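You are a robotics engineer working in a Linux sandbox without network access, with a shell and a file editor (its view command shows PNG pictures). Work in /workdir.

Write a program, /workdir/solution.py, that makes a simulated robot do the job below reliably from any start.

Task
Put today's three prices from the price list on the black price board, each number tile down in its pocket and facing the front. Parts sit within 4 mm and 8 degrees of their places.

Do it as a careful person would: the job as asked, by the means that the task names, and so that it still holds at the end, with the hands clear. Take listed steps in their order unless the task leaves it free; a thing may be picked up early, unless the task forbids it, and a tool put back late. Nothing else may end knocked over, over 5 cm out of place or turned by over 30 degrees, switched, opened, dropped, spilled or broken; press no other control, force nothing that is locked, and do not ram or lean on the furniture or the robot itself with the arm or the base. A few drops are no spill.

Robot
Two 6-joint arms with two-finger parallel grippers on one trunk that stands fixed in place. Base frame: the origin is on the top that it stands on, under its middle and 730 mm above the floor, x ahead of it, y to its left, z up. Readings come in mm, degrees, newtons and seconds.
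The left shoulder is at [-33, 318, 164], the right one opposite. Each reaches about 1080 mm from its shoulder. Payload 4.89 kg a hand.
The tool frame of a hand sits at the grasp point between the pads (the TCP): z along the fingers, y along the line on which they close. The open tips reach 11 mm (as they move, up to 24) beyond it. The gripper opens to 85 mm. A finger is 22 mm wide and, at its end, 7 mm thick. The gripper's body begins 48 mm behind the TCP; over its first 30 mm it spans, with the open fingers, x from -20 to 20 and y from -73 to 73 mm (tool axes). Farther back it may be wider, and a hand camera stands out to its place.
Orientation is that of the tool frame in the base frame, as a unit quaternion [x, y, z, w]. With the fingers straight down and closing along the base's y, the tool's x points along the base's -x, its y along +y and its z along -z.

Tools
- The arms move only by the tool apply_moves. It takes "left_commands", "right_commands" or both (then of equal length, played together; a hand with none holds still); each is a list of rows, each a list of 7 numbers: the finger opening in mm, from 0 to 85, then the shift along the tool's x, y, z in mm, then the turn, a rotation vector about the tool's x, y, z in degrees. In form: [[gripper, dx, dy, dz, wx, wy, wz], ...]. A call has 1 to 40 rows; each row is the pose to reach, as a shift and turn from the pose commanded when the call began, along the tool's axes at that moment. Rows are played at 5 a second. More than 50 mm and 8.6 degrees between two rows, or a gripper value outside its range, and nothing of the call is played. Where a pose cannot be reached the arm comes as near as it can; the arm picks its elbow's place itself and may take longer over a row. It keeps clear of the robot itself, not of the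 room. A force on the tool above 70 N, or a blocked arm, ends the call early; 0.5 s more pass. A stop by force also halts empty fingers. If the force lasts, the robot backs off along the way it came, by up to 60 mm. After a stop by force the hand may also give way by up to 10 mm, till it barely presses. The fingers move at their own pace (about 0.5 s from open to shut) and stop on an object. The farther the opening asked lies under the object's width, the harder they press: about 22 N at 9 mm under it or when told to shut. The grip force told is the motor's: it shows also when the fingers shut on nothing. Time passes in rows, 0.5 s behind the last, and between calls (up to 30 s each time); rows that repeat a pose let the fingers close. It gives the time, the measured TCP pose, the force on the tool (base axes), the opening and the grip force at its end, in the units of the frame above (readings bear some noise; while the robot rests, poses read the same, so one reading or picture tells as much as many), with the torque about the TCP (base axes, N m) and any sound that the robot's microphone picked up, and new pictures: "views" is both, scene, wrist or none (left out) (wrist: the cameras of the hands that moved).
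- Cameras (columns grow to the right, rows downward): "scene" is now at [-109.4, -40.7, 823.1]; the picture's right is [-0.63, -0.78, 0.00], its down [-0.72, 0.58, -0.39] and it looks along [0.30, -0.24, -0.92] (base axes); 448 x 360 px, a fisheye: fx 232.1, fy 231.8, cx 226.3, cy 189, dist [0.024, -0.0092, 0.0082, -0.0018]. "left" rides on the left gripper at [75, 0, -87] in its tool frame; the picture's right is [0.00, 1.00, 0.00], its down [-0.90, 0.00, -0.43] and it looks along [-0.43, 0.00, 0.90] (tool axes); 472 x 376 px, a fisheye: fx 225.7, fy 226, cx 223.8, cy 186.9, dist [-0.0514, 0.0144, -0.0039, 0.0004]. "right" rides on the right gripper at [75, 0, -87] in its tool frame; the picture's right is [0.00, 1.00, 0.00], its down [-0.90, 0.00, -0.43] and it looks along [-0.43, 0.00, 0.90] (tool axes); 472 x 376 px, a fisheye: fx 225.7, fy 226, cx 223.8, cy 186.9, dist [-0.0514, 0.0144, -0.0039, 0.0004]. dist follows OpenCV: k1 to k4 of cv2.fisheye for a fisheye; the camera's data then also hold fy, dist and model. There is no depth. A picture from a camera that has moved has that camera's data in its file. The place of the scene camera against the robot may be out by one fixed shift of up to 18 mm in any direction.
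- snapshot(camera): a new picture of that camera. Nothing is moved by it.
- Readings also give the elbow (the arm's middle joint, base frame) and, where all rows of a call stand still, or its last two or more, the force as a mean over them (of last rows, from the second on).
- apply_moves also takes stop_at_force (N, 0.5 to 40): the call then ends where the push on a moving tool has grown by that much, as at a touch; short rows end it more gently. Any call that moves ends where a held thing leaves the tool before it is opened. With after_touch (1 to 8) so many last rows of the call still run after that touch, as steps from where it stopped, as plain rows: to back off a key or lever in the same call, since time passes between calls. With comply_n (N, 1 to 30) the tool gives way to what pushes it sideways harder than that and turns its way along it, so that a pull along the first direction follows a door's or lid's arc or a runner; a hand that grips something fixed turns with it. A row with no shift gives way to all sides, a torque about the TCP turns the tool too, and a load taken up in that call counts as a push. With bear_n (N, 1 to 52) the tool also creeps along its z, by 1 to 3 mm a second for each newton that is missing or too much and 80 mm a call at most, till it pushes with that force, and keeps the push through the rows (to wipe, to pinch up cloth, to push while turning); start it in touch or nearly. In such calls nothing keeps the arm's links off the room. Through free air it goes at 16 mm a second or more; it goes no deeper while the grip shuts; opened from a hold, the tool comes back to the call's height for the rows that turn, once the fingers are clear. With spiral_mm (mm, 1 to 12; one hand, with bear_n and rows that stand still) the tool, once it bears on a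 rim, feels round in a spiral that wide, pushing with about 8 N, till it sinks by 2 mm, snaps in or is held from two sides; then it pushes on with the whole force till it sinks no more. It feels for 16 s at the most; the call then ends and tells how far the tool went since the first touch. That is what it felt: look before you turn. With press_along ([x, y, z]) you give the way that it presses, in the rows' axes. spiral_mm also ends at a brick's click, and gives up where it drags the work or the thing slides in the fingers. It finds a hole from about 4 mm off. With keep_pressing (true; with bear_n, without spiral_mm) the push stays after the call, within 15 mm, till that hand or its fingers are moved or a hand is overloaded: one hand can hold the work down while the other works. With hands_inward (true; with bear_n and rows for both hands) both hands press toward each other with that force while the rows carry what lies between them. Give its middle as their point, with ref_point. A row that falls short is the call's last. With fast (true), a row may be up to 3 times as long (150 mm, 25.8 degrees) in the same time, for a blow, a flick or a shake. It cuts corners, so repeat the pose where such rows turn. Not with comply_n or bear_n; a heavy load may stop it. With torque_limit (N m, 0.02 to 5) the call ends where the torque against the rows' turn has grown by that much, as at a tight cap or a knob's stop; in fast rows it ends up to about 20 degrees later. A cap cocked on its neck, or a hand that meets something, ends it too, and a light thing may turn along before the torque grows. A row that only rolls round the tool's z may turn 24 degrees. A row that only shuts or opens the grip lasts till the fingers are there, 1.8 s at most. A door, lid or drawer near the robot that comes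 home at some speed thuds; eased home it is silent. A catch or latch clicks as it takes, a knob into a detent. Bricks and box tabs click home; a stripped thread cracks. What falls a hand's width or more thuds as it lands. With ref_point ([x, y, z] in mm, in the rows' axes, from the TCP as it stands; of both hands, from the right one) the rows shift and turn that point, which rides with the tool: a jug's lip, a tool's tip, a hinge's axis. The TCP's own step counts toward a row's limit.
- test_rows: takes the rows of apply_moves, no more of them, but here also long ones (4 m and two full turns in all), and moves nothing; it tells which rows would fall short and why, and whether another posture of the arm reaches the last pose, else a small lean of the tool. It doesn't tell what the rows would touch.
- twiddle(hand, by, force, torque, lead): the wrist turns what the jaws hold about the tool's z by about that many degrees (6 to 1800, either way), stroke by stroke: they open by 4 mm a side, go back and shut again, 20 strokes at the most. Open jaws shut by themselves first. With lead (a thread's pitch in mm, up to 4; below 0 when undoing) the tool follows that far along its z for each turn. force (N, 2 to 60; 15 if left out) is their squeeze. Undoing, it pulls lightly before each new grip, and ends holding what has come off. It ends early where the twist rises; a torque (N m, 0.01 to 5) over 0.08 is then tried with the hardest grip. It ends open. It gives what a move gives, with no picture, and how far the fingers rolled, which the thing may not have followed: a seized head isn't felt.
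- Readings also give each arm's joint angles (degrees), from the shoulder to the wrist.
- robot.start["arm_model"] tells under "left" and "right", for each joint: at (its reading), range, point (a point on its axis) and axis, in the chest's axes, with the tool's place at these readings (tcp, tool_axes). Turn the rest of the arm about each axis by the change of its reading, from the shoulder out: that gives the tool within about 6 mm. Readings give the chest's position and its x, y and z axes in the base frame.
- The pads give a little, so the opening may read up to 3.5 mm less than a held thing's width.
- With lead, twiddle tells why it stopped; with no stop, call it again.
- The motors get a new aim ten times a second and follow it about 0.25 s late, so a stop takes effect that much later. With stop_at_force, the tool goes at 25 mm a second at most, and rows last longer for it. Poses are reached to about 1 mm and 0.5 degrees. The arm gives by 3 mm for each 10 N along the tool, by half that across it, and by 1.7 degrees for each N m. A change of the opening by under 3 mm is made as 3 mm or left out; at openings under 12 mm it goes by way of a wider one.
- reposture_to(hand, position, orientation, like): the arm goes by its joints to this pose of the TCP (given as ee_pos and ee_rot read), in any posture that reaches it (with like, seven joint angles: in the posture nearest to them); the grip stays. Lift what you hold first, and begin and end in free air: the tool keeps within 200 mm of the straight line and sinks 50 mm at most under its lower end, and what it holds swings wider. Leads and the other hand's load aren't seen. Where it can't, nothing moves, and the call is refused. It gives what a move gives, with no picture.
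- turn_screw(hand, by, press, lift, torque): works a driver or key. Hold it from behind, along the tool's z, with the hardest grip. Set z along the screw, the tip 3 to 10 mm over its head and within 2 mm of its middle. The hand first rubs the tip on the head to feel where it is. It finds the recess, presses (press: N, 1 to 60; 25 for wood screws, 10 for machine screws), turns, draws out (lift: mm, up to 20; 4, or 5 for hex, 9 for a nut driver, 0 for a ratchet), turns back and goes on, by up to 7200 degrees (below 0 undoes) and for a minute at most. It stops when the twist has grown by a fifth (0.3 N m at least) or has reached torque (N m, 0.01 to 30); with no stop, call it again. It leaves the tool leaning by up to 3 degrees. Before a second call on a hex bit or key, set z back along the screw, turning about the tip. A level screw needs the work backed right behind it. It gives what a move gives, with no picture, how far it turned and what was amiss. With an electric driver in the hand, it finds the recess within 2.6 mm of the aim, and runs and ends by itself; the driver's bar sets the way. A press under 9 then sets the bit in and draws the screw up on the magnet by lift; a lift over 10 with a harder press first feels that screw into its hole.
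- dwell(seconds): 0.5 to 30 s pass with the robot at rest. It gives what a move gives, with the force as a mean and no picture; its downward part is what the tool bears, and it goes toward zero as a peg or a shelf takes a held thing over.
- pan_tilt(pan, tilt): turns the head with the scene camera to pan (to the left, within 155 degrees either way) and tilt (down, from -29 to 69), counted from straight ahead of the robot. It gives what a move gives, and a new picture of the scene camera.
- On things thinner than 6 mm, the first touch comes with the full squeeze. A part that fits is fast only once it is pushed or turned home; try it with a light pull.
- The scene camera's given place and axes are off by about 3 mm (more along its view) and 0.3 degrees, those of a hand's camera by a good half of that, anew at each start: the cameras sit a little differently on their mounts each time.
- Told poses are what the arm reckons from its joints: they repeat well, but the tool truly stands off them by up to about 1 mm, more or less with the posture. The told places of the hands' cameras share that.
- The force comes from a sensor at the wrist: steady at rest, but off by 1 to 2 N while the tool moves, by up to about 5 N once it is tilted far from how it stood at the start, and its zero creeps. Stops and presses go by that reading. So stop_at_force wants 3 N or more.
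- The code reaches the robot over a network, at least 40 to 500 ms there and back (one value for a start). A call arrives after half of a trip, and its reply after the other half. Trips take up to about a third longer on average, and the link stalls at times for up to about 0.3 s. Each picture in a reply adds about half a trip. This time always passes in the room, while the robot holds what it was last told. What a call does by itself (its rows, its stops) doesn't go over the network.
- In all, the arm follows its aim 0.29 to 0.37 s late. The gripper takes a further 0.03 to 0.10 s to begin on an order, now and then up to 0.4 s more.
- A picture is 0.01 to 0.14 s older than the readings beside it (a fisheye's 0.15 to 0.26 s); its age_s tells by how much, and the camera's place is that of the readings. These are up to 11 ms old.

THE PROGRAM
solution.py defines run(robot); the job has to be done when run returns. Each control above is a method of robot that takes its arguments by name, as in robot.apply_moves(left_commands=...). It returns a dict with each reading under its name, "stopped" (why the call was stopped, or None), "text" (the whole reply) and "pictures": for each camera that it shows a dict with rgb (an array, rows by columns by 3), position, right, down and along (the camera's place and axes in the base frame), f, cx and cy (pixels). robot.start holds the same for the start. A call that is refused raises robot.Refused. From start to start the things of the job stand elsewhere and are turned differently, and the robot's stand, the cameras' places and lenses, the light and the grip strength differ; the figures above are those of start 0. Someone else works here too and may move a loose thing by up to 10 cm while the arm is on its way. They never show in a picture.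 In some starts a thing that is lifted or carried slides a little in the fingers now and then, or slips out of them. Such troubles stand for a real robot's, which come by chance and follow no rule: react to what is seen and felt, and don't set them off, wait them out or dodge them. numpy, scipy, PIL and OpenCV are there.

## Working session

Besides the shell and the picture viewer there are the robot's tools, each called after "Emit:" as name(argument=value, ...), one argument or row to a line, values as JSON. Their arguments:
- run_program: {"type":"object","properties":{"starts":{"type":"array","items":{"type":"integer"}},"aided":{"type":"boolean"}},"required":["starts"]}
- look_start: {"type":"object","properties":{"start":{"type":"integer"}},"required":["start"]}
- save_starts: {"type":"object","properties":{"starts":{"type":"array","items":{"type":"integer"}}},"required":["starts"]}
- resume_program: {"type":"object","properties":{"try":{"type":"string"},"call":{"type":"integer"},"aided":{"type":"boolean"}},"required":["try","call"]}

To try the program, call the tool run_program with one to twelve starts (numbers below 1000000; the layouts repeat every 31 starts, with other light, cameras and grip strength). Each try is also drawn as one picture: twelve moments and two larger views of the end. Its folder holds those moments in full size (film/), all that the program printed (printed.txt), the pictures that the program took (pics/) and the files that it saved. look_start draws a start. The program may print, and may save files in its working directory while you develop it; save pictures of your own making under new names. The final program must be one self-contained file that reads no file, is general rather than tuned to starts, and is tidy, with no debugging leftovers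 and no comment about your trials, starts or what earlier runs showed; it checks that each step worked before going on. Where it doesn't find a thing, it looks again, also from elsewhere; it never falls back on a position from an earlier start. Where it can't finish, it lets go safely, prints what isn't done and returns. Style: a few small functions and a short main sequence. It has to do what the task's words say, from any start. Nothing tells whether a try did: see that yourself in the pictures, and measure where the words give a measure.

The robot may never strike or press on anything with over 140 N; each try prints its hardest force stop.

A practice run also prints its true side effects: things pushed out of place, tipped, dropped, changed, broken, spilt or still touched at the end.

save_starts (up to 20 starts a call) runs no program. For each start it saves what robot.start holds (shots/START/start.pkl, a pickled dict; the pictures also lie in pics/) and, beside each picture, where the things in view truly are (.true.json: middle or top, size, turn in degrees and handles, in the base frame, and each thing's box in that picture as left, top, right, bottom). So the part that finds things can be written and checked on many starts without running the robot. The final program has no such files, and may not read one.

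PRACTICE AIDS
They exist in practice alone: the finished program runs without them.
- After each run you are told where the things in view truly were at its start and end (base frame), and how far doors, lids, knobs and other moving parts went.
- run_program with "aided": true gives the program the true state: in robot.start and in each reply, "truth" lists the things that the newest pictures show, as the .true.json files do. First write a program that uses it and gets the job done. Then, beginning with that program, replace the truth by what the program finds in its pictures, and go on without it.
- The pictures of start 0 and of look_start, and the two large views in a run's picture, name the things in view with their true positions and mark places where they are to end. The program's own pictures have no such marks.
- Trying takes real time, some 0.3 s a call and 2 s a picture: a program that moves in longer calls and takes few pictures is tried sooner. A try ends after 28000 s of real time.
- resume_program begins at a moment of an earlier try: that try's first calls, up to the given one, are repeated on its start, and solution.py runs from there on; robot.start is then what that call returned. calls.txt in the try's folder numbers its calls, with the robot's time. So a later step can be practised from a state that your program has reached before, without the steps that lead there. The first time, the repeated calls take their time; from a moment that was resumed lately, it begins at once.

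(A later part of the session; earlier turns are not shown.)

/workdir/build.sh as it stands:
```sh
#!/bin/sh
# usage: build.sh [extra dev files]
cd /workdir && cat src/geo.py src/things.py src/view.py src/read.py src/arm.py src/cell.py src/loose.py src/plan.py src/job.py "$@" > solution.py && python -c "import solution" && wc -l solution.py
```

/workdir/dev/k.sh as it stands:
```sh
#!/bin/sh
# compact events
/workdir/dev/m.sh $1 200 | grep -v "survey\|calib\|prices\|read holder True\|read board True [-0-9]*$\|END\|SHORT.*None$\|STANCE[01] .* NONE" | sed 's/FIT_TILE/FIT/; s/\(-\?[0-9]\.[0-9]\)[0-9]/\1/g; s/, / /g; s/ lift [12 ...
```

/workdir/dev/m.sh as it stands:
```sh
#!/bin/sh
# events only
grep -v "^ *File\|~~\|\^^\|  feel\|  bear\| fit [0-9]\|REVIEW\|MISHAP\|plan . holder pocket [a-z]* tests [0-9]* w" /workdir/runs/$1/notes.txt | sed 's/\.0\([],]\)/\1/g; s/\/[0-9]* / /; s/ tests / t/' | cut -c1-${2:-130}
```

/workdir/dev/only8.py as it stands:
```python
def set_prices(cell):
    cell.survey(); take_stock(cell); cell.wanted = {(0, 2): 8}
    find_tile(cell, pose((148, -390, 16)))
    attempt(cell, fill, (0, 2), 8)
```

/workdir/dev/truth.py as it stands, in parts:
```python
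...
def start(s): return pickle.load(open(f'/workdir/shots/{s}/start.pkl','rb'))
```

```bash
cd /workdir; cat src/loose.py src/plan.py
```

```text
# ---------------------------------------------------------------- finding a loose tile

RING_VIEWS = [(230, azimuth, 55) for azimuth in (0, 120, 240)] + [(230, 0, 85)] + [
    (250, azimuth, 55) for azimuth in (60, 180, 300)]
FLIPS = [pose(), pose(x=180), pose(y=180), pose(z=180)]


class Evidence:
    """Where a view shows white that no known thing explains (1), and where no white, not even in shade (-1)."""

    def __init__(self, view, boxes):
        depth, paint = (values.reshape(view.rgb.shape[:2]) for values in cast(boxes, view.eye, view.rays()))
        explained = cv2.dilate(np.isin(paint, (WHITE, PRINT)).astype(np.uint8), np.ones((7, 7)))
        white = view.paints[..., WHITE]
        _, patches, sizes, _ = cv2.connectedComponentsWithStats((white > .5) * (1 - explained))
        explained[(sizes[patches, cv2.CC_STAT_AREA] > 3500) & (patches > 0)] = 1
        self.view, self.depth = view, cv2.dilate(depth, np.ones((3, 3)))
        light, black = view.rgb[..., 1], view.paints[..., BLACK]
        self.dark = black * (light < 1.25 * np.median([*light[paint == BLACK], .4]))
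        self.votes = np.minimum(2 * white + 1.2 * black - .2 * self.dark - 1, 1 - explained)

    def at(self, points, lit=1):
        """The votes on a tile's being at the points; none where they are hidden. Only a lit side cannot look dark."""
        u, v, seen = self.view.project(points)
        pixels = np.rint(v).astype(int), np.rint(u).astype(int)
        seen &= norm(points - self.view.eye, axis=-1) < self.depth[pixels] + 3
        return (self.votes[pixels] - lit * self.dark[pixels]) * seen


@cache
def tile_skin():
    """Points on a tile's six sides, and their outward normals, each as long as its share of the area."""
    points, normals = [], []
    for axis, sign in product(range(3), (-1, 1)):
        ticks = [(np.arange(count) + .5) / count - .5 for count in (2, 8, 12)]
        ticks[axis] = [sign / 2]
        side = grid(*ticks) * TILE
        points.append(side)
        normals.append(np.tile(sign * np.eye(3)[axis] * TILE.prod() / TILE[axis] / len(side), (len(side), 1)))
    return np.concatenate(points), np.concatenate(normals)


def coverage(evidence, options):
    """For each pose of a tile, the area in mm² of unexplained white that it covers, less that of other paints."""
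    points, normals = tile_skin()
    points, normals, total = apply(options, points), normals @ options[:, :3, :3].swapaxes(1, 2), 0
    lit = np.clip(normals[..., 2] / norm(normals, axis=-1), .2, 1)
    for item in evidence:
        rays = item.view.eye - points
        total += (item.at(points, lit) * np.maximum((normals * rays).sum(-1), 0) / norm(rays, axis=-1)).sum(-1)
    return total / len(evidence)


def ground(boxes, point):
    """The height of what lies below a point."""
    return point[2] - cast(boxes, point, -UP[None])[0][0]


def at_rest(T, boxes):
    """The pose set level if it nearly is or has nothing to lean on, and then down on what lies just below."""
    axis, points = np.argmax(abs(T[2, :3])), apply(T, TILE_POINTS)
    if abs(T[2, axis]) < np.cos(np.radians(13)) and distance(boxes, points).min() < 10 and points[:, 2].min() > -3:
        return T
    T = T.copy()
    T[:3, :3] = Rotation.align_vectors(UP, T[:3, axis] * np.sign(T[2, axis]))[0].as_matrix() @ T[:3, :3]
    below = ground(boxes, T[:3, 3] + 10 * UP)
    drop = T[2, 3] - TILE[axis] / 2 - below
    return raised(T, -drop) if abs(drop) < (6 if below > 1 else 12) else T


def white_spots(evidence, near):
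    """The three points round about a point on whose unexplained white the views agree best."""
    side = np.arange(-160, 161, 4.)
    cells = grid(near[0] + side, near[1] + side, np.arange(2, 150, 4.))
    votes = np.maximum(np.mean([item.at(cells) for item in evidence], 0) - .2, 0)
    votes = gaussian_filter(votes.reshape(len(side), len(side), -1) ** 2, 2.5).ravel()
    for _ in range(3):
        middle = cells[np.argmax(votes)]
        votes[norm(cells - middle, axis=1) < 40] = 0
        yield middle


def overlap(board, options):
    """For each pose of a tile, how much it would stick in the board elsewhere than in a pocket."""
    pockets = Thing([], POCKETS, board.T, dict.fromkeys(POCKETS)).boxes()
    gaps = distance(board.boxes(), apply(options, TILE_CORE).reshape(-1, 3)).reshape(len(options), -1)
    return np.maximum(TILE[0] / 2 - gaps, 0).sum(1) * (distance(pockets, options[:, :3, 3]) > 3)


def borne(T, boxes):
    """Whether a tile at this pose is above the table and has something just below it."""
    return T[2, 3] > 0 and room(boxes, apply(raised(T, -8), TILE_POINTS * (0, .9, .9))) < 1.5


def fit_tile(evidence, board, boxes, middle):
    """The pose of a tile near the point that best explains the views, and the area that it explains."""
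    def score(options):
        inside = distance(boxes, options[:, :3, 3]) < 1
        return coverage(evidence, options) - 999 * inside - 8 * overlap(board, options)
    turns = [pose(z=z, y=y, x=x) for z, y, x in product(range(0, 180, 18), range(-90, 90, 30), (0, 90))]
    shifts = poses(grid((-4, 0, 4), (-9, 0, 9), range(-20, 21, 10), [0], [0], [0]))
    firsts = np.array([options[np.argmax(score(options))] for options in (pose(middle) @ T @ shifts for T in turns)])
    fits = np.array([climb(score, T, np.repeat((4, 14), 3), 14) for T in firsts[np.argsort(-score(firsts))[:8]]])
    T = at_rest(fits[np.argmax(score(fits))], boxes)
    turn = pose(-T[:3, 3]) @ T
    T = climb(lambda options: score(options @ turn), pose(T[:3, 3]), np.array([2, 2, 0, 0, 0, 3]), 10) @ turn
    return T, score(T[None])[0]


def close_by(T, point):
    return norm((T[:3, 3] - point)[:2]) < 50


def best_tile(cell, views, near):
    """The likeliest tile near a point, or None. The board's lettering, the list's rim and the robot's feet are none."""
    feet = [box(base, (120, 120, 400), WHITE) for base in (0 * UP, *(arm.base for arm in cell.arms))]
    boxes = cell.boxes() + feet + Thing([LETTERING], {}, cell.board.T).boxes()
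    rim = [(T, half + 10 * (half > 9), WHITE) for T, half, _ in cell.card.boxes()]
    evidence = [Evidence(view, boxes + rim) for view in views]
    fits = [fit_tile(evidence, cell.board, boxes, middle) for middle in white_spots(evidence, near)]
    fits = [(area * (4 if close_by(T, near) else 1), T) for T, area in fits if area > 40 and borne(T, boxes)]
    return max(fits, key=lambda pair: pair[0])[1] if fits else None


def seated(cell, T):
    """The pose of the holder's slot in which a tile at about this pose stands, if any; else the same pose."""
    seats = [holder.place(key) for holder, key in product(cell.holders, SLOTS)]
    return next((seat for seat, flip in product(seats, FLIPS) if apart(seat @ flip, T) < 10), T)


def rejoin(cell, tile):
    """Counts a tile as a holder's again if it stands in a slot like the others."""
    for holder, key in product(cell.holders, SLOTS):
        if apart(holder.place(key), tile.T) < 1:
            cell.things.remove(tile)
            holder.digits[key] = tile.digits[0]


def turned_right(cell, T, views, left_at, digit):
    """Which way round the tile is, and its digit: as it was left, as the views show, or else face down and unread."""
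    options = [T @ flip for flip in FLIPS]
    as_left = [option for option in options if apart(option, left_at) < 20]
    if as_left and digit is not None:
        return as_left[0], digit
    backs = [way * T[:3, 0] for way in (1, -1) if abs(T[2, 0]) < .8]
    squarely = (islice(cell.views(pose(z=np.degrees(np.arctan2(y, x))), apply(T, TILE_POINTS), FRONT_VIEWS), 2)
                for x, y, _ in backs)
    for view in chain(*squarely, views):
        for option in options:
            if (digit := read_tile(view, option)) is not None:
                return option, digit
    return max(as_left or options, key=lambda option: option[2, 0] + option[2, 2] / 10), None


def new_white(cell):
    """The place where a new look from above shows something white on what was bare table."""
    cell.review()
    spots = grid(np.arange(-150, 750, 5.), np.arange(-800, 500, 5.), [3.])
    gain = cell.scene.shows(spots, WHITE) * cell.first_scene.shows(spots, GREEN)
    gain = uniform_filter((gain * (cell.scene.expects(cell.boxes(), spots)[1] == GREEN)).reshape(180, -1), 5)
    return spots[np.argmax(gain)] if gain.max() > .6 else None


def spot_tile(cell, near):
    """The pose of a tile round about a point and the views that show it, or None. It follows up what lies far off."""
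    for _ in range(3):
        near = np.r_[near[:2], ground(cell.boxes(), near * (1, 1, 0) + 200 * UP) + 15]
        views = list(islice(cell.views(pose(), near + grid(*[(-35, 35)] * 2, [0]), RING_VIEWS), 5))
        if len(views) < 2 or (T := best_tile(cell, views, near)) is None:
            break
        if close_by(T, near):
            return seated(cell, T), views
        near = T[:3, 3]
    return None


def likely_places(cell, last, astray):
    """Where to seek a tile: where it was last, where the table shows new white, round the holders and the board."""
    if not astray:
        yield last
    if (spot := new_white(cell)) is not None:
        yield spot
    if astray:
        yield last
    middles = [T[:3, 3] for T in (*[holder.T for holder in cell.holders], cell.board.T @ pose((60, 130, 0)))]
    yield from sorted(middles, key=lambda middle: norm(middle - last))


def find_tile(cell, left_at, digit=None, astray=False):
    """Seeks a tile that was left at a pose, or has gone astray near it, and adds it to the things."""
    for near in likely_places(cell, left_at[:3, 3], astray):
        if found := spot_tile(cell, near):
            tile = Thing([], {0: pose()}, found[0], {0: None})
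            cell.things.append(tile)
            tile.T, tile.digits[0] = turned_right(cell, *found, left_at, digit)
            return rejoin(cell, tile)
    raise Unfinished('a tile that got away was not found again')


# ---------------------------------------------------------------- planning how to move a tile

MOST_SLANT = 50
FINGERTIPS = 4
LEANS = [(0, 0)] + [(heading, lean) for lean in (15, 30, 45) for heading in range(0, 360, 45)]
BETWEEN_ARMS = np.array([350., 0., 0.])
PAD = grid(np.arange(-10.5, 11), [0.], np.arange(-36.5, 0))
CENTRED = [pose()]
OFF_CENTRE = [pose((way, 0, 0), z=skew) for way in (-10, -7, 7, 10) for skew in (-5, 0, 5)]
STANDING = [pose(25 * UP)]
ON_EDGE = [pose(16 * UP, x=turn) for turn in (90, -90)]
LYING = [pose(2.5 * UP, y=turn) for turn in (90, -90)]
STANCES = [STANDING, ON_EDGE, LYING]


class Grasp:
    """A hold on a tile: the tool's pose in the tile's frame, with the pads on two opposite sides."""

    def __init__(self, T, width):
        self.T, self.width, self.opening = T, width, width + 13
        self.open, self.shut = hand_shape(self.opening), hand_shape(width)
        self.load = np.r_[self.shut, apply(inv(T), TILE_CORE)]
        self.area = (abs(apply(T, PAD + reach_of_tips(width) * UP)) < TILE / 2).all(1).sum()

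    def room(self, arm, boxes, tile):
        """The least room that the hand has at a tile, and as it comes or leaves."""
        T = tile @ self.T
        return min(arm.room(boxes, [T], self.shut), arm.room(boxes, coming(T), self.open))


def grasps(arm, boxes, tiles, axes, dodges=CENTRED):
    """Holds that suit the tile at each of the poses, one for each way to point the hand, the best first."""
    found, floor = [], apply(tiles[0], TILE_POINTS)[:, 2].min() + .4
    boxes = [part for part in boxes if distance([part], np.array(tiles)[:, :3, 3]).min() < 330]
    for axis, lean, roll in product(axes, range(0, 360, 15), (0, 180)):
        turn = (pose(z=-90), pose(), pose(x=90))[axis] @ pose(y=lean, z=roll)
        steepest = max(slant(tile @ turn) for tile in tiles)
        if steepest > MOST_SLANT:
            continue
        options = []
        aims = grid(*[[0] if k in (0, axis) else TILE[k] * np.array([0, -.27, .27]) for k in range(3)])
        for tips, dodge in product(aims, dodges):
            T = tiles[0] @ pose(tips) @ backed(turn, reach_of_tips(TILE[axis]) - 3 * (axis > 0)) @ dodge
            T = raised(T, max(floor - apply(T, hand_shape(TILE[axis]))[:, 2].min(), 0))
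            grasp = Grasp(inv(tiles[0]) @ T, TILE[axis])
            gap = min(grasp.room(arm, boxes, tile) for tile in tiles) if grasp.area > 10 else 0
            if gap > .2:
                twist = sum(arm.twist(tile @ grasp.T) for tile in tiles)
                cost = steepest / 15 + twist / 300 + norm(tips) / 10 - min(gap, 4) - np.log(grasp.area)
                options.append((cost, grasp))
        found += sorted(options, key=lambda pair: pair[0])[:1]
    return [grasp for _, grasp in sorted(found, key=lambda pair: pair[0])]


def way_out(arm, boxes, tile, grasp):
    """The stops by which the hand comes to the tile and lifts it clear, or None if it cannot."""
    T = tile @ grasp.T
    there = not arm.has_tried(T) and arm.route(boxes, grasp.open, arm.tool(), backed(T, HOVER), after=[T])
    for lift in ([raised(T, HOVER)], [raised(T, 17), backed(raised(T, 17), HOVER - 17)]) if there else ():
        if arm.room(boxes, arm.path([raised(T, 17), *lift], 10), grasp.load) > .2 and arm.reaches([*there, T, *lift]):
            return [*there, T], lift
    return None


def can_put(arm, boxes, before, grasp, target):
    """Whether the hand, after these stops, can take its tile to the target and leave it there."""
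    T = target @ grasp.T
    return grasp.room(arm, boxes, target) > .2 and bool(
        arm.route(boxes, grasp.load, before[-1], raised(T, HOVER), before, [T, backed(T, HOVER)], spare=MOST_SLIDE))


def free_spots(cell, near):
    """Bare spots on the table that are handy for the working arm, those with space and near a point first."""
    bare, open_round = (cell.scene.shows(SPOTS[:, None] + grid(*[(-way, 0, way)] * 2, [0]), GREEN).mean(1)
                        for way in (60, 130))
    reach, space = norm(SPOTS - cell.arm.base, axis=1), distance(cell.boxes(), SPOTS)
    usable = (bare > .9) & (space > 70) & (320 < reach) & (reach < 700) & (norm(SPOTS, axis=1) > 220)
    cost, chosen = norm(SPOTS - near, axis=1) - 2 * np.minimum(space, 140) - 250 * open_round, []
    for spot in SPOTS[usable][np.argsort(cost[usable])]:
        if len(chosen) < 5 and all(norm(spot - other) > 80 for other in chosen):
            chosen.append(spot)
    return chosen


def upright(tile):
    return tile[2, 2] > .999


def can_stand_up(arm, boxes, tile):
    """Whether the hand could take a tile at this pose in such a way as to stand it upright."""
    return any(can_put(arm, boxes, [arm.aloft(tile @ grasp.T)], grasp, tile)
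               for grasp in grasps(arm, boxes, [tile, pose((300, 0, 900))], (0, 1)))


def table_targets(cell, stances, near, grasp):
    """Poses on the table near a point, in one of the stances, where the held tile could be left and taken on from."""
    arm, boxes = cell.arm, cell.boxes()
    targets = [pose(spot, z=turn) @ stance for stance in stances if slant(stance @ grasp.T) < MOST_SLANT
               for spot, turn in product(free_spots(cell, near), range(0, 360, 45))]
    targets.sort(key=lambda T: arm.twist(T @ grasp.T) + norm(T[:3, 3] - near) / 4)
    return (T for T in targets if grasp.room(arm, boxes, T) > .2 and (upright(T) or can_stand_up(arm, boxes, T)))


def plan_move(cell, thing, key, pocket=None, aside=None, dodges=CENTRED):
    """A grasp, the stops that lift the tile, and a target: the pocket, or one that aside gives for the grasp."""
    tile, boxes = thing.place(key), cell.boxes(thing) + thing.boxes(key)
    for arm in cell.arms_for(tile[:3, 3]):
        for grasp in grasps(arm, boxes, [tile], range(3), dodges) if aside else grasps(arm, boxes, [tile, pocket], [0]):
            stops = None
            for target in islice(aside(grasp), 10) if aside else [pocket]:
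                stops = stops or way_out(arm, boxes, tile, grasp)
                if not stops:
                    break
                if can_put(arm, boxes, [*stops[0], *stops[1]], grasp, target):
                    return grasp, [inv(tile) @ T for T in stops[1]], target
    return None


def touching(point, turn):
    """The tool pose, so turned, whose lowest fingertip rests on the point."""
    tips = apply(turn, hand_shape(FINGERTIPS))
    return pose(point - tips[tips[:, 2] < tips[:, 2].min() + 1].mean(0)) @ turn


def freedom(cell, tile, shift):
    """How free a loose tile would be of the things and the arms' bases, on its way and after a shift."""
    outline = apply(raised(tile.T, 3), TILE_POINTS)
    space = distance(cell.boxes(tile), np.r_[outline + shift / 2, outline + shift]).clip(0, 25).mean()
    return space + min(250, *[norm(tile.T[:3, 3] + shift - arm.base) for arm in cell.arms]) / 8


def plan_drag(cell, tile):
    """A tool pose with the fingertips on a loose tile, and a shift that takes the tile toward free space, or None."""
    boxes, middle, shape = cell.boxes(tile), tile.T[:3, 3], hand_shape(FINGERTIPS)
    shifts = [40 * pose(z=turn)[:3, 0] for turn in range(0, 360, 30)]
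    shifts.sort(key=partial(freedom, cell, tile), reverse=True)
    aims = [(middle + ahead * shift, pose(shift)) for ahead in (0, .35) for shift in shifts[:4]]
    aims = [(np.r_[at[:2], top], shift) for at, shift in aims if (top := ground(tile.boxes(), at + 50 * UP)) > 1]
    for arm in cell.arms_for(middle):
        for heading, lean in LEANS:
            turns = [pose(z=heading, y=lean) @ pose(z=roll) @ DOWN for roll in range(0, 360, 30)]
            turns.sort(key=lambda turn: arm.twist(pose(middle) @ turn))
            options = ((touching(top, turn), shift) for (top, shift), turn in product(aims, turns))
            clear = ((T, shift) for T, shift in options
                     if arm.room(boxes, coming(T) + coming(shift @ T), shape) > 1 and not arm.has_tried(T))
            for T, shift in islice(clear, 2):
                if arm.route(boxes, shape, arm.tool(), backed(T, HOVER), after=[T, shift @ T]):
                    return T, shift
    return None
```

```bash
cd /workdir; cat src/job.py
```

```text
# ---------------------------------------------------------------- handling tiles

def leave(cell, grasp):
    """Opens the fingers and draws the hand back."""
    cell.arm.grip(grasp.opening)
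    cell.arm.move(backed(cell.arm.tool(), HOVER), step=15)


def take_hold(cell, thing, key, grasp):
    """Looks at the tile from just above it, feels down, with the fingers wide if there is room, and shuts them."""
    arm = cell.arm
    arm.opening = grasp.opening
    cell.go(backed(thing.place(key) @ grasp.T, HOVER))
    if thing.parts and not cell.refit(arm.view(), thing) and not thing.reviewed:
        raise Mishap
    goal = thing.place(key) @ grasp.T
    cell.forget(thing, key)
    narrow, wide = (arm.room(cell.boxes(), [goal, backed(goal, 35)], hand_shape(opening))
                    for opening in (grasp.opening, grasp.opening + 12))
    arm.opening += 12 if wide >= min(narrow, 3) else 0
    if arm.move(backed(goal, 38)) and arm.feel(goal, 4) < 5:
        arm.grip(max(grasp.width - 10, 0), holding=True)
    if abs(arm.reading('opening') - grasp.width) > 4:
        arm.tried.append(goal)
        leave(cell, grasp)
        raise Mishap(goal)


def pick(cell, thing, key, grasp, lift):
    take_hold(cell, thing, key, grasp)
    cell.arm.move(*[thing.place(key) @ T for T in lift], step=12)


def insert(cell, grasp, thing, key):
    """Feels the held tile down into a pocket or slot and lets go; tells whether it went in."""
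    arm, goal = cell.arm, thing.place(key) @ grasp.T
    for spiral in (4, 8):
        cell.go(raised(goal, HOVER), grasp.load)
        touch = arm.feel(raised(goal, -2), 2) - 2
        if touch < MOST_SLIDE + 13:
            arm.press([arm.tool()] * 5, 8, **({'spiral_mm': spiral} if touch > 2.5 else {}))
        left = (arm.tool() - goal)[2, 3]
        if left < 8 or touch - left > 10:
            leave(cell, grasp)
            thing.digits[key] = None
            return True
        arm.move(raised(arm.tool(), HOVER - left), step=12)
    return False


def set_down(cell, grasp, target, digit):
    """Feels the held tile down onto the table, lets go and looks how it has come to rest."""
    goal = target @ grasp.T
    cell.go(raised(goal, HOVER), grasp.load)
    cell.arm.feel(raised(goal, -12), 2.5)
    leave(cell, grasp)
    find_tile(cell, target, digit)


def put_aside(cell, grasp, digit):
    """Sets the held tile down anywhere on the bare table."""
    for stances in STANCES:
        for target in islice(table_targets(cell, stances, cell.arm.tool()[:3, 3], grasp), 10):
            if can_put(cell.arm, cell.boxes(), [cell.arm.tool()], grasp, target):
                return set_down(cell, grasp, target, digit)
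    raise Unfinished('there is no place to set a tile down')


def draw_out(cell, holder):
    """Draws a holder a little way out from the nearer arm's base, by one of its tiles; tells whether it could."""
    base = min((arm.base for arm in cell.arms), key=lambda base: norm(holder.T[:3, 3] - base))
    away = (holder.T[:3, 3] - base) / norm(holder.T[:3, 3] - base)
    shifts = [pose(40 * pose(z=turn)[:3, :3] @ away) for turn in (0, 25, -25, 50, -50)]
    outline = surface(holder.boxes(), 10)
    shift = next((T for T in shifts if distance(cell.boxes(holder), apply(T, outline)).min() > 5), None)
    for arm in cell.arms_for(holder.T[:3, 3]) if shift is not None and not holder.drawn else ():
        for key in sorted(holder.digits, key=norm):
            tile, boxes = holder.place(key), cell.boxes(holder) + holder.boxes(key)
            for grasp in grasps(arm, boxes, [tile], [0])[:4]:
                if grasp.room(arm, cell.boxes(holder), shift @ tile) > 3 and way_out(arm, boxes, tile, grasp):
                    digit = holder.digits[key]
                    take_hold(cell, holder, key, grasp)
                    arm.feel(shift @ arm.tool(), 3)
                    holder.digits[key] = digit
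                    holder.T, holder.drawn = arm.tool() @ inv(holder.places[key] @ grasp.T), True
                    leave(cell, grasp)
                    return True
    return False


def drag(cell, tile):
    """Presses the fingertips on a loose tile and drags it toward free space; tells whether it could."""
    plan = cell.drags_left and plan_drag(cell, tile)
    if plan:
        arm, (touch, shift) = cell.arm, plan
        cell.drags_left -= 1
        arm.tried.append(touch)
        arm.grip(FINGERTIPS)
        cell.go(backed(touch, HOVER))
        if arm.move(backed(touch, 38)) and arm.feel(backed(touch, -8), 3) < 16:
            arm.press(arm.path([arm.tool(), shift @ arm.tool()], 4), 6)
        cell.things.remove(tile)
        arm.move(backed(arm.tool(), HOVER), step=15)
        find_tile(cell, shift @ tile.T)
    return bool(plan)


def transfer(cell, thing, key, into, place):
    """Moves an upright tile into a pocket or slot, or aside if it sticks; tells whether there was a way to."""
    digit, plan = thing.digits[key], plan_move(cell, thing, key, into.place(place))
    if plan:
        pick(cell, thing, key, *plan[:2])
        if not insert(cell, plan[0], into, place):
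            put_aside(cell, plan[0], digit)
    return bool(plan)


def return_spare(cell, holder, key):
    """Puts the tile that was just taken from a slot back if it shows a digit that no price has."""
    tile = cell.things[-1]
    digit = tile.digits.get(0)
    if digit not in (None, *cell.wanted.values()) and upright(tile.T):
        transfer(cell, tile, 0, holder, key)
        if key in holder.digits:
            holder.digits[key] = digit


def restand(cell, thing, key, near, dodges):
    """Moves a tile to the bare table near a point, in the best stance that it can; tells whether it could."""
    digit = thing.digits[key]
    for stances in STANCES:
        if plan := plan_move(cell, thing, key, aside=partial(table_targets, cell, stances, near), dodges=dodges):
            pick(cell, thing, key, *plan[:2])
            set_down(cell, plan[0], plan[2], digit)
            if thing in cell.holders:
                return_spare(cell, thing, key)
            return True
    return False


def advance(cell, pocket, digit):
    """Moves the tile for a pocket one step on: into the pocket if it can, else into a better stance on the table."""
    if not cell.sources(digit):
        raise Unfinished(f'there is no tile with a {digit}')
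    thing, key = cell.sources(digit)[0]
    tile = thing.place(key)
    ready = thing.digits[key] == digit and upright(tile)
    if ready and transfer(cell, thing, key, cell.board, pocket):
        return
    near = BETWEEN_ARMS if ready and thing not in cell.holders else tile[:3, 3]
    shift = draw_out if thing in cell.holders else drag
    if not (restand(cell, thing, key, near, CENTRED) or shift(cell, thing)
            or restand(cell, thing, key, near, OFF_CENTRE)):
        thing.digits[key] = STUCK


def let_go(cell):
    """Lowers a tile that is still held onto what lies below it, and opens the fingers."""
    arm = cell.arm
    if arm and arm.holding:
        with suppress(Mishap):
            while arm.feel(raised(arm.tool(), -80), 4) < 2:
                pass
        arm.grip(max(arm.reading('opening') + 13, NARROW))
        arm.move(backed(arm.tool(), HOVER), step=15)
        return True
    return False


def fill(cell, pocket, digit):
    """Brings a tile with the digit into the pocket, and follows what slips or is moved on the way."""
    for _ in range(16):
        if pocket in cell.board.digits:
            return
        try:
            advance(cell, pocket, digit)
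        except Mishap as mishap:
            if mishap.args:
                find_tile(cell, *mishap.args, astray=True)
            else:
                cell.review()
    raise Unfinished(f'a {digit} would not go into its pocket')


# ---------------------------------------------------------------- the job

def attempt(cell, step, *arguments):
    """Runs a step. If it cannot be finished, says why and frees the hand, so that other steps may go on."""
    try:
        step(cell, *arguments)
    except Unfinished as reason:
        print('Setback:', reason)
        if let_go(cell):
            attempt(cell, find_tile, cell.arm.tool())


def take_stock(cell):
    """Places the pockets for each hand and reads the holders."""
    for arm, holder in zip(cell.arms, sorted(cell.holders, key=lambda holder: -holder.T[1, 3])):
        attempt(cell, Cell.calibrate, arm)
        attempt(cell, Cell.read_holder, holder)


def find_strays(cell):
    """Looks again at the tiles that are lying about, and for others that got away."""
    for tile in [thing for thing in cell.things if not thing.parts]:
        cell.things.remove(tile)
        attempt(cell, find_tile, tile.T)
    with suppress(Unfinished):
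        for _ in range(3):
            find_tile(cell, cell.board.T, astray=True)


def check(cell, price):
    """Reads the tiles of one price afresh; one that does not show right, down in its pocket, counts as loose."""
    board = cell.board
    filled = [pocket for pocket in price if pocket in board.digits]
    if filled:
        board.digits.update(dict.fromkeys(filled))
        cell.read_tiles(board, filled)
    for pocket in filled:
        if board.digits.get(pocket) != price[pocket]:
            board.digits.pop(pocket, None)
            attempt(cell, find_tile, board.place(pocket))


def set_price(cell, price):
    """Fills the empty pockets of one row and checks them, twice if need be."""
    for _ in range(2):
        empty = [pocket for pocket in price if pocket not in cell.board.digits]
        for pocket in sorted(empty, key=lambda pocket: cell.remoteness(price[pocket])):
            attempt(cell, fill, pocket, price[pocket])
        if empty:
            attempt(cell, check, price)


def fill_board(cell):
    """Sets the three prices, the front one first, and checks them all again; gives the pockets that are not right."""
    digits = cell.wanted
    prices = [{pocket: digits[pocket] for pocket in digits if pocket[0] == row} for row in range(3)]
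    for step, price in product((set_price, check), prices):
        attempt(cell, step, price)
    return [pocket for pocket in digits if cell.board.digits.get(pocket) != digits[pocket]]


def set_prices(cell):
    cell.survey()
    take_stock(cell)
    cell.wanted = cell.read_prices()
    wrong = fill_board(cell)
    for _ in range(2):
        if wrong:
            attempt(cell, find_strays)
            take_stock(cell)
            wrong = fill_board(cell)
    if wrong:
        raise Unfinished(f'these pockets (row from the front, place from the right) are not right: {wrong}')


def run(robot):
    cell = Cell(robot)
    try:
        set_prices(cell)
    except (Unfinished, robot.Refused) as reason:
        print('The prices are not all set:', reason)
        let_go(cell)
    attempt(cell, Cell.use, None)
```

Emit:
resume_program(
  try="034_start366",
  call=166,
)

```text
start 366: the program ran to its end; ended at 213 s after 0 calls; force stops 0; side effects: none; picture: runs/035_start366/film.png
truly, at the start (base frame, mm): number two tile middle [239.0, 69.0, 32.0], turned -113.0 degrees; number four tile middle [188.0, 90.0, 32.0], turned -113.0 degrees; number five tile middle [379.0, -465.0, 32.0], turned -83.0 degrees; number zero tile middle [307.0, 88.0, 32.0], turned -113.0 degrees; number one tile middle [257.0, 110.0, 32.0], turned -113.0 degrees; number nine tile middle [270.0, -479.0, 32.0], turned -83.0 degrees; number zero tile middle [289.0, 47.0, 32.0], turned -113.0 degrees; number zero tile middle [272.0, 6.0, 32.0], turned -113.0 degrees; number eight tile middle [336.0, -561.0, 32.0], turned -83.0 degrees; number seven tile middle [330.0, -516.0, 32.0], turned -83.0 degrees; number five tile middle [385.0, -510.0, 32.0], turned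 -83.0 degrees; price list middle [500.0, -121.0, 133.0], turned -92.0 degrees; number three tile middle [221.0, 27.0, 32.0], turned -113.0 degrees
truly, at the end (base frame, mm): number two tile middle [239.0, 69.0, 32.0], turned -113.0 degrees; number four tile middle [188.0, 90.0, 32.0], turned -113.0 degrees; number five tile middle [379.0, -465.0, 32.0], turned -83.0 degrees; number zero tile middle [307.0, 88.0, 32.0], turned -113.0 degrees; number one tile middle [257.0, 110.0, 32.0], turned -113.0 degrees; number nine tile middle [270.0, -479.0, 32.0], turned -83.0 degrees; number zero tile middle [289.0, 47.0, 32.0], turned -113.0 degrees; number zero tile middle [272.0, 6.0, 32.0], turned -113.0 degrees; number eight tile middle [148.0, -390.0, 16.0], turned -52.0 degrees; number seven tile middle [236.0, -308.0, 33.0], turned -90.0 degrees; number five tile middle [384.0, -510.0, 32.0], turned -83.0 degrees; mill rotor middle [420.0, 535.0, 66.0], turned -90.0 degrees
                                     ~~~^^^^^^^^^^^^^^^
  File "solution.py", line 403, in
```

```bash
cd /workdir; cat runs/035_start366/printed.txt | tail -30; cat dev/harness.py | head -120
```

```text
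                                     ~~~^^^^^^^^^^^^^^^
  File "solution.py", line 403, in


# ======== development harness
import pickle, time, traceback
LOG = []; CELL = []; T0 = time.time()
def fmt(x):
    if isinstance(x, np.ndarray) and x.shape == (4, 4): return str(vector(x).round(1).tolist())
    if isinstance(x, (np.ndarray, np.floating, float)): return str(np.round(x, 2).tolist())
    return str(x)
def now(): return max(a.reply['t'] for a in CELL[0].arms) if CELL else 0
def note(*a): open('notes.txt', 'a').write(f'{now():.0f}/{time.process_time():.0f} ' + ' '.join(map(fmt, a)) + '\n')
def xyz(T): return np.r_[T[:2, 3], np.degrees(np.arctan2(T[1, 0], T[0, 0]))].round(1)
def kind(t): return 'board' if t.parts is BOARD else 'holder' if t.parts is HOLDER else 'card' if t.parts is CARD else 'tile'
def keep(tag, view, **more):
    LOG.append(dict(tag=tag, t=now(), pic=view.camera, things=[(t.T.copy(), dict(t.digits)) for t in CELL[0].things], **more))
def wrap(owner, name):
    def deco(f):
        old = owner[name] if isinstance(owner, dict) else getattr(owner, name)
        new = lambda *a, **k: f(old, *a, **k)
        owner.__setitem__(name, new) if isinstance(owner, dict) else setattr(owner, name, new)
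    return deco
G = globals(); COUNT = {'test': 0}
@wrap(Cell, '__init__')
def _(old, c, r): old(c, r); CELL.append(c)
@wrap(G, 'fit')
def _(old, v, t, o, **k):
    if k: return old(v, t, o, **k)
    b = t.T
    if v.on_hand: keep(kind(t), v)
    s = old(v, t, o)
    if v.on_hand: note('fit', len(LOG) - 1, kind(t), s, xyz(t.T), 'd', xyz(t.T) - xyz(b))
    return s
@wrap(Cell, 'survey')
def _(old, c): old(c); note('survey', [xyz(t.T).tolist() for t in c.things])
@wrap(Cell, 'calibrate')
def _(old, c, a): old(c, a); note('calib', c.arm.name, c.arm.camera_error, xyz(c.board.T))
@wrap(Cell, 'review')
def _(old, c): old(c); keep('scene', c.scene); note('REVIEW', [xyz(t.T).tolist() for t in c.things])
@wrap(Cell, 'read_tiles')
def _(old, c, t, ks, *a): r = old(c, t, ks, *a); note('read', kind(t), r, ''.join(str(t.digits.get(k, '-'))[0] for k in t.places)); return r
@wrap(Cell, 'read_prices')
def _(old, c): r = old(c); note('prices', ''.join(str(r[k]) for k in POCKETS)[::-1]); return r
@wrap(Arm, 'reaches')
def _(old, a, s): COUNT['test'] += 1; return old(a, s)
@wrap(Arm, 'play')
def _(old, a, p, **k):
    r = old(a, p, **k)
    if 'bear_n' in k: note('  bear', k.get('spiral_mm'), (a.tool() - p[-1])[:3, 3], a.reading('opening'), str(a.reply['stopped'])[:40])
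    elif k: note('  feel', (a.tool() - p[-1])[:3, 3], a.reading('opening'), str(a.reply['stopped'])[:20])
    elif not r or apart(a.tool(), p[-1]) > 4: note('  SHORT', a.name, p[-1], a.tool(), a.reading('opening'), a.reply['stopped'])
    return r
@wrap(G, 'plan_move')
def _(old, c, t, k, pocket=None, aside=None, dodges=CENTRED):
    n = COUNT['test']; r = old(c, t, k, pocket, aside, dodges)
    note('plan', t.digits[k], kind(t) + '!' * (dodges is not CENTRED), 'pocket' if pocket is not None else f'STANCE{[s is aside.args[1] for s in STANCES].index(True)}', c.arm and c.arm.name, 'tests', COUNT['test'] - n,
         *(('w', r[0].opening - 13, 'slant', round(slant(t.place(k) @ r[0].T)), 'area', r[0].area, 'lift', len(r[1]), 'to', r[2][:3, 3].round()) if r else ('NONE',)))
    return r
@wrap(G, 'best_tile')
def _(old, c, views, near):
    AREAS.clear(); r = old(c, views, near)
    note('FIT_TILE', len(LOG), len(views), near.round(), *(('none', max(a for _, a in AREAS)) if r is None else (r[:3, 3].round(), abs(r[2, :3]), next(a for T, a in AREAS if T is r))))
    for v in views: keep('ring', v, near=near, T=r)
    return r
AREAS = []
@wrap(G, 'fit_tile')
def _(old, *a): r = old(*a); AREAS.append((r[0], round(r[1]))); return r
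@wrap(G, 'turned_right')
def _(old, c, T, *v): r = old(c, T, *v); note('  turned', r[0][2, :3], r[1]); return r
@wrap(G, 'advance')
def _(old, c, p, d):
    try: return old(c, p, d)
    except Mishap as m: note('MISHAP', *[T[:3, 3].round() for T in m.args]); raise
@wrap(G, 'attempt')
def _(old, c, step, *a):
    def noted(c, *a):
        try: step(c, *a)
        except Unfinished as e: note('SETBACK', e); raise
    old(c, noted, *a)
PRINTED = set(); _print = print
def print(*a):
    line = ' '.join(map(str, a))[:90 if 'Trace' not in str(a) else 400]
    if line not in PRINTED: PRINTED.add(line); _print(line)
@wrap(G, 'drag')
def _(old, c, t): T = t.T; r = old(c, t); note('DRAG', T[:3, 3].round(), r); return r
@wrap(G, 'new_white')
def _(old, c): r = old(c); note('NEW_WHITE', r); return r
@wrap(G, 'read_tile')
def _(old, v, T, play=4.5):
    r = old(v, T, play)
    if play < 3:
        face = v.face(T @ pose((-2.5, 0, 6.5)), np.arange(19, -20, -1.), np.arange(25, -26, -1.))
        ms = [cv2.matchTemplate(1 - face[..., 1] / face[..., 0], g, cv2.TM_CCOEFF_NORMED) for g in GLYPHS]
        d = int(np.argmax([m.max() for m in ms])); row, col = np.unravel_index(ms[d].argmax(), ms[d].shape)
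        note('  fit 0 offs', r, d, 8.5 - col, 8.5 - row, float(ms[d].max()))
    return r
@wrap(G, 'run')
def _(old, robot):
    try: old(robot); note('END', COUNT); print('end', round(now()), round(time.time() - T0))
    except Exception: note(traceback.format_exc()); print(traceback.format_exc()[-300:])
    finally: pickle.dump(LOG, open('log.pkl', 'wb'))
@wrap(G, 'draw_out')
def _(old, c, h): r = old(c, h); note('DRAW_OUT', r); return r
@wrap(Arm, 'grip')
def _(old, a, *p, **k):
    old(a, *p, **k)
    if a.reply['stopped']: note('  SHORT grip', a.reply['stopped'][:70])
@wrap(Arm, 'detour')
def _(old, a, *p): r = old(a, *p); note('DETOUR', a.name, a.tool(), r and (r[0] - a.tool())[:3, 3]); return r
```

```bash
cd /workdir; ls runs/035_start366; tail -30 runs/035_start366/notes.txt; sed -n 398,406p solution.py
```

```text
calls.txt
film
film.png
log.pkl
notes.txt
pics
printed.txt
solution.py
0/1 Traceback (most recent call last):
  File "solution.py", line 1469, in _
    try: old(robot); note('END', COUNT); print('end', round(now()), round(time.time() - T0))
         ~~~^^^^^^^
  File "solution.py", line 1361, in run
    cell = Cell(robot)
  File "solution.py", line 1390, in <lambda>
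    new = lambda *a, **k: f(old, *a, **k)
                          ~^^^^^^^^^^^^^^
  File "solution.py", line 1395, in _
    def _(old, c, r): old(c, r); CELL.append(c)
                      ~~~^^^^^^
  File "solution.py", line 561, in __init__
    self.arms, self.drags_left, self.wanted = [Arm(robot, 'left'), Arm(robot, 'right')], 10, {}
                                               ~~~^^^^^^^^^^^^^^^
  File "solution.py", line 403, in __init__
    self.first_tool, self.first_camera = self.tool(), Camera(robot.start['pictures'][name])
                                                             ~~~~~~~~~~~~~~~~~~~~~~~^^^^^^
KeyError: 'left'

    def __init__(self, robot, name):
        self.robot, self.name, self.reply = robot, name, robot.start
        self.opening, self.holding = NARROW, False
        self.base = np.array(robot.start['arm_model'][name]['point'][0]) * (1, 1, 0)
        self.side = np.sign(self.base[1])
        self.first_tool, self.first_camera = self.tool(), Camera(robot.start['pictures'][name])
        self.mount = apply(inv(self.first_tool), self.first_camera.eye[None])[0]
        self.camera_error, self.tried = np.zeros(3), []
```

```bash
cd /workdir; cat > dev/resumed.py <<'EOF'


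_run0 = run
def run(robot):
    import copy
    pics = {n: robot.snapshot(camera=n)['pictures'][n] for n in ('left', 'right')}
    robot.start.setdefault('pictures', {}).update(pics)
    _run0(robot)
EOF
./build.sh dev/only8.py dev/resumed.py dev/harness.py; sed -n 160,168p runs/034_start366/calls.txt | cut -c1-200
```

```text
1487 solution.py
160 199.1 s apply_moves
161 202.2 s apply_moves
162 202.3 s test_rows
163 205.6 s apply_moves
164 210.3 s apply_moves
165 211.6 s apply_moves
166 212.7 s pan_tilt
167 223.6 s apply_moves
168 225.1 s apply_moves
```

Emit:
resume_program(
  try="034_start366",
  call=166,
)

```text
start 366: the program ran to its end; ended at 777 s after 1091 calls; force stops 0; side effects: none; picture: runs/036_start366/film.png
truly, at the start (base frame, mm): number two tile middle [239.0, 69.0, 32.0], turned -113.0 degrees; number four tile middle [188.0, 90.0, 32.0], turned -113.0 degrees; number five tile middle [379.0, -465.0, 32.0], turned -83.0 degrees; number zero tile middle [307.0, 88.0, 32.0], turned -113.0 degrees; number one tile middle [257.0, 110.0, 32.0], turned -113.0 degrees; number nine tile middle [270.0, -479.0, 32.0], turned -83.0 degrees; number zero tile middle [289.0, 47.0, 32.0], turned -113.0 degrees; number zero tile middle [272.0, 6.0, 32.0], turned -113.0 degrees; number eight tile middle [336.0, -561.0, 32.0], turned -83.0 degrees; number seven tile middle [330.0, -516.0, 32.0], turned -83.0 degrees; number five tile middle [385.0, -510.0, 32.0], turned -83.0 degrees; price list middle [500.0, -121.0, 133.0], turned -92.0 degrees; number three tile middle [221.0, 27.0, 32.0], turned -113.0 degrees
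truly, at the end (base frame, mm): number two tile middle [239.0, 69.0, 32.0], turned -113.0 degrees; number four tile middle [188.0, 90.0, 32.0], turned -113.0 degrees; number five tile middle [379.0, -465.0, 32.0], turned -83.0 degrees; number zero tile middle [307.0, 88.0, 32.0], turned -113.0 degrees; number one tile middle [257.0, 110.0, 32.0], turned -113.0 degrees; number nine tile middle [270.0, -479.0, 32.0], turned -83.0 degrees; number zero tile middle [289.0, 47.0, 32.0], turned -113.0 degrees; number zero tile middle [272.0, 6.0, 32.0], turned -113.0 degrees; number eight tile middle [148.0, -390.0, 16.0], turned -52.0 degrees; number seven tile middle [236.0, -308.0, 33.0], turned -90.0 degrees; number five tile middle [384.0, -510.0, 32.0], turned -83.0 degrees; mill rotor middle [420.0, 535.0, 66.0], turned -90.0 degrees
Setback: there is no tile with a 8
end 766 1088
```

```bash
cd /workdir; dev/k.sh 036_start366 | tail -40; grep -c test_rows runs/036_start366/calls.txt
```

```text
372 FIT 22 5 [148 -390 15] [147 -390 16] [0 1 0] 592  turned [0 -1 -0] None
550 None tile STANCE2 left t2 NONE
581 DRAG [147 -390 16] False
766 None tile! STANCE2 left t2 NONE
766 SETBACK there is no tile with a 8

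1069
```

```bash
cd /workdir; ./build.sh; cp -r src dev/src_bak_037; awk 'length>120' solution.py | wc -l; grep -n "truth\|open(\|pickle\|note(" solution.py; python -m pyflakes solution.py 2>&1 | head
```

```text
1367 solution.py
0
python3.13: No module named pyflakes
```

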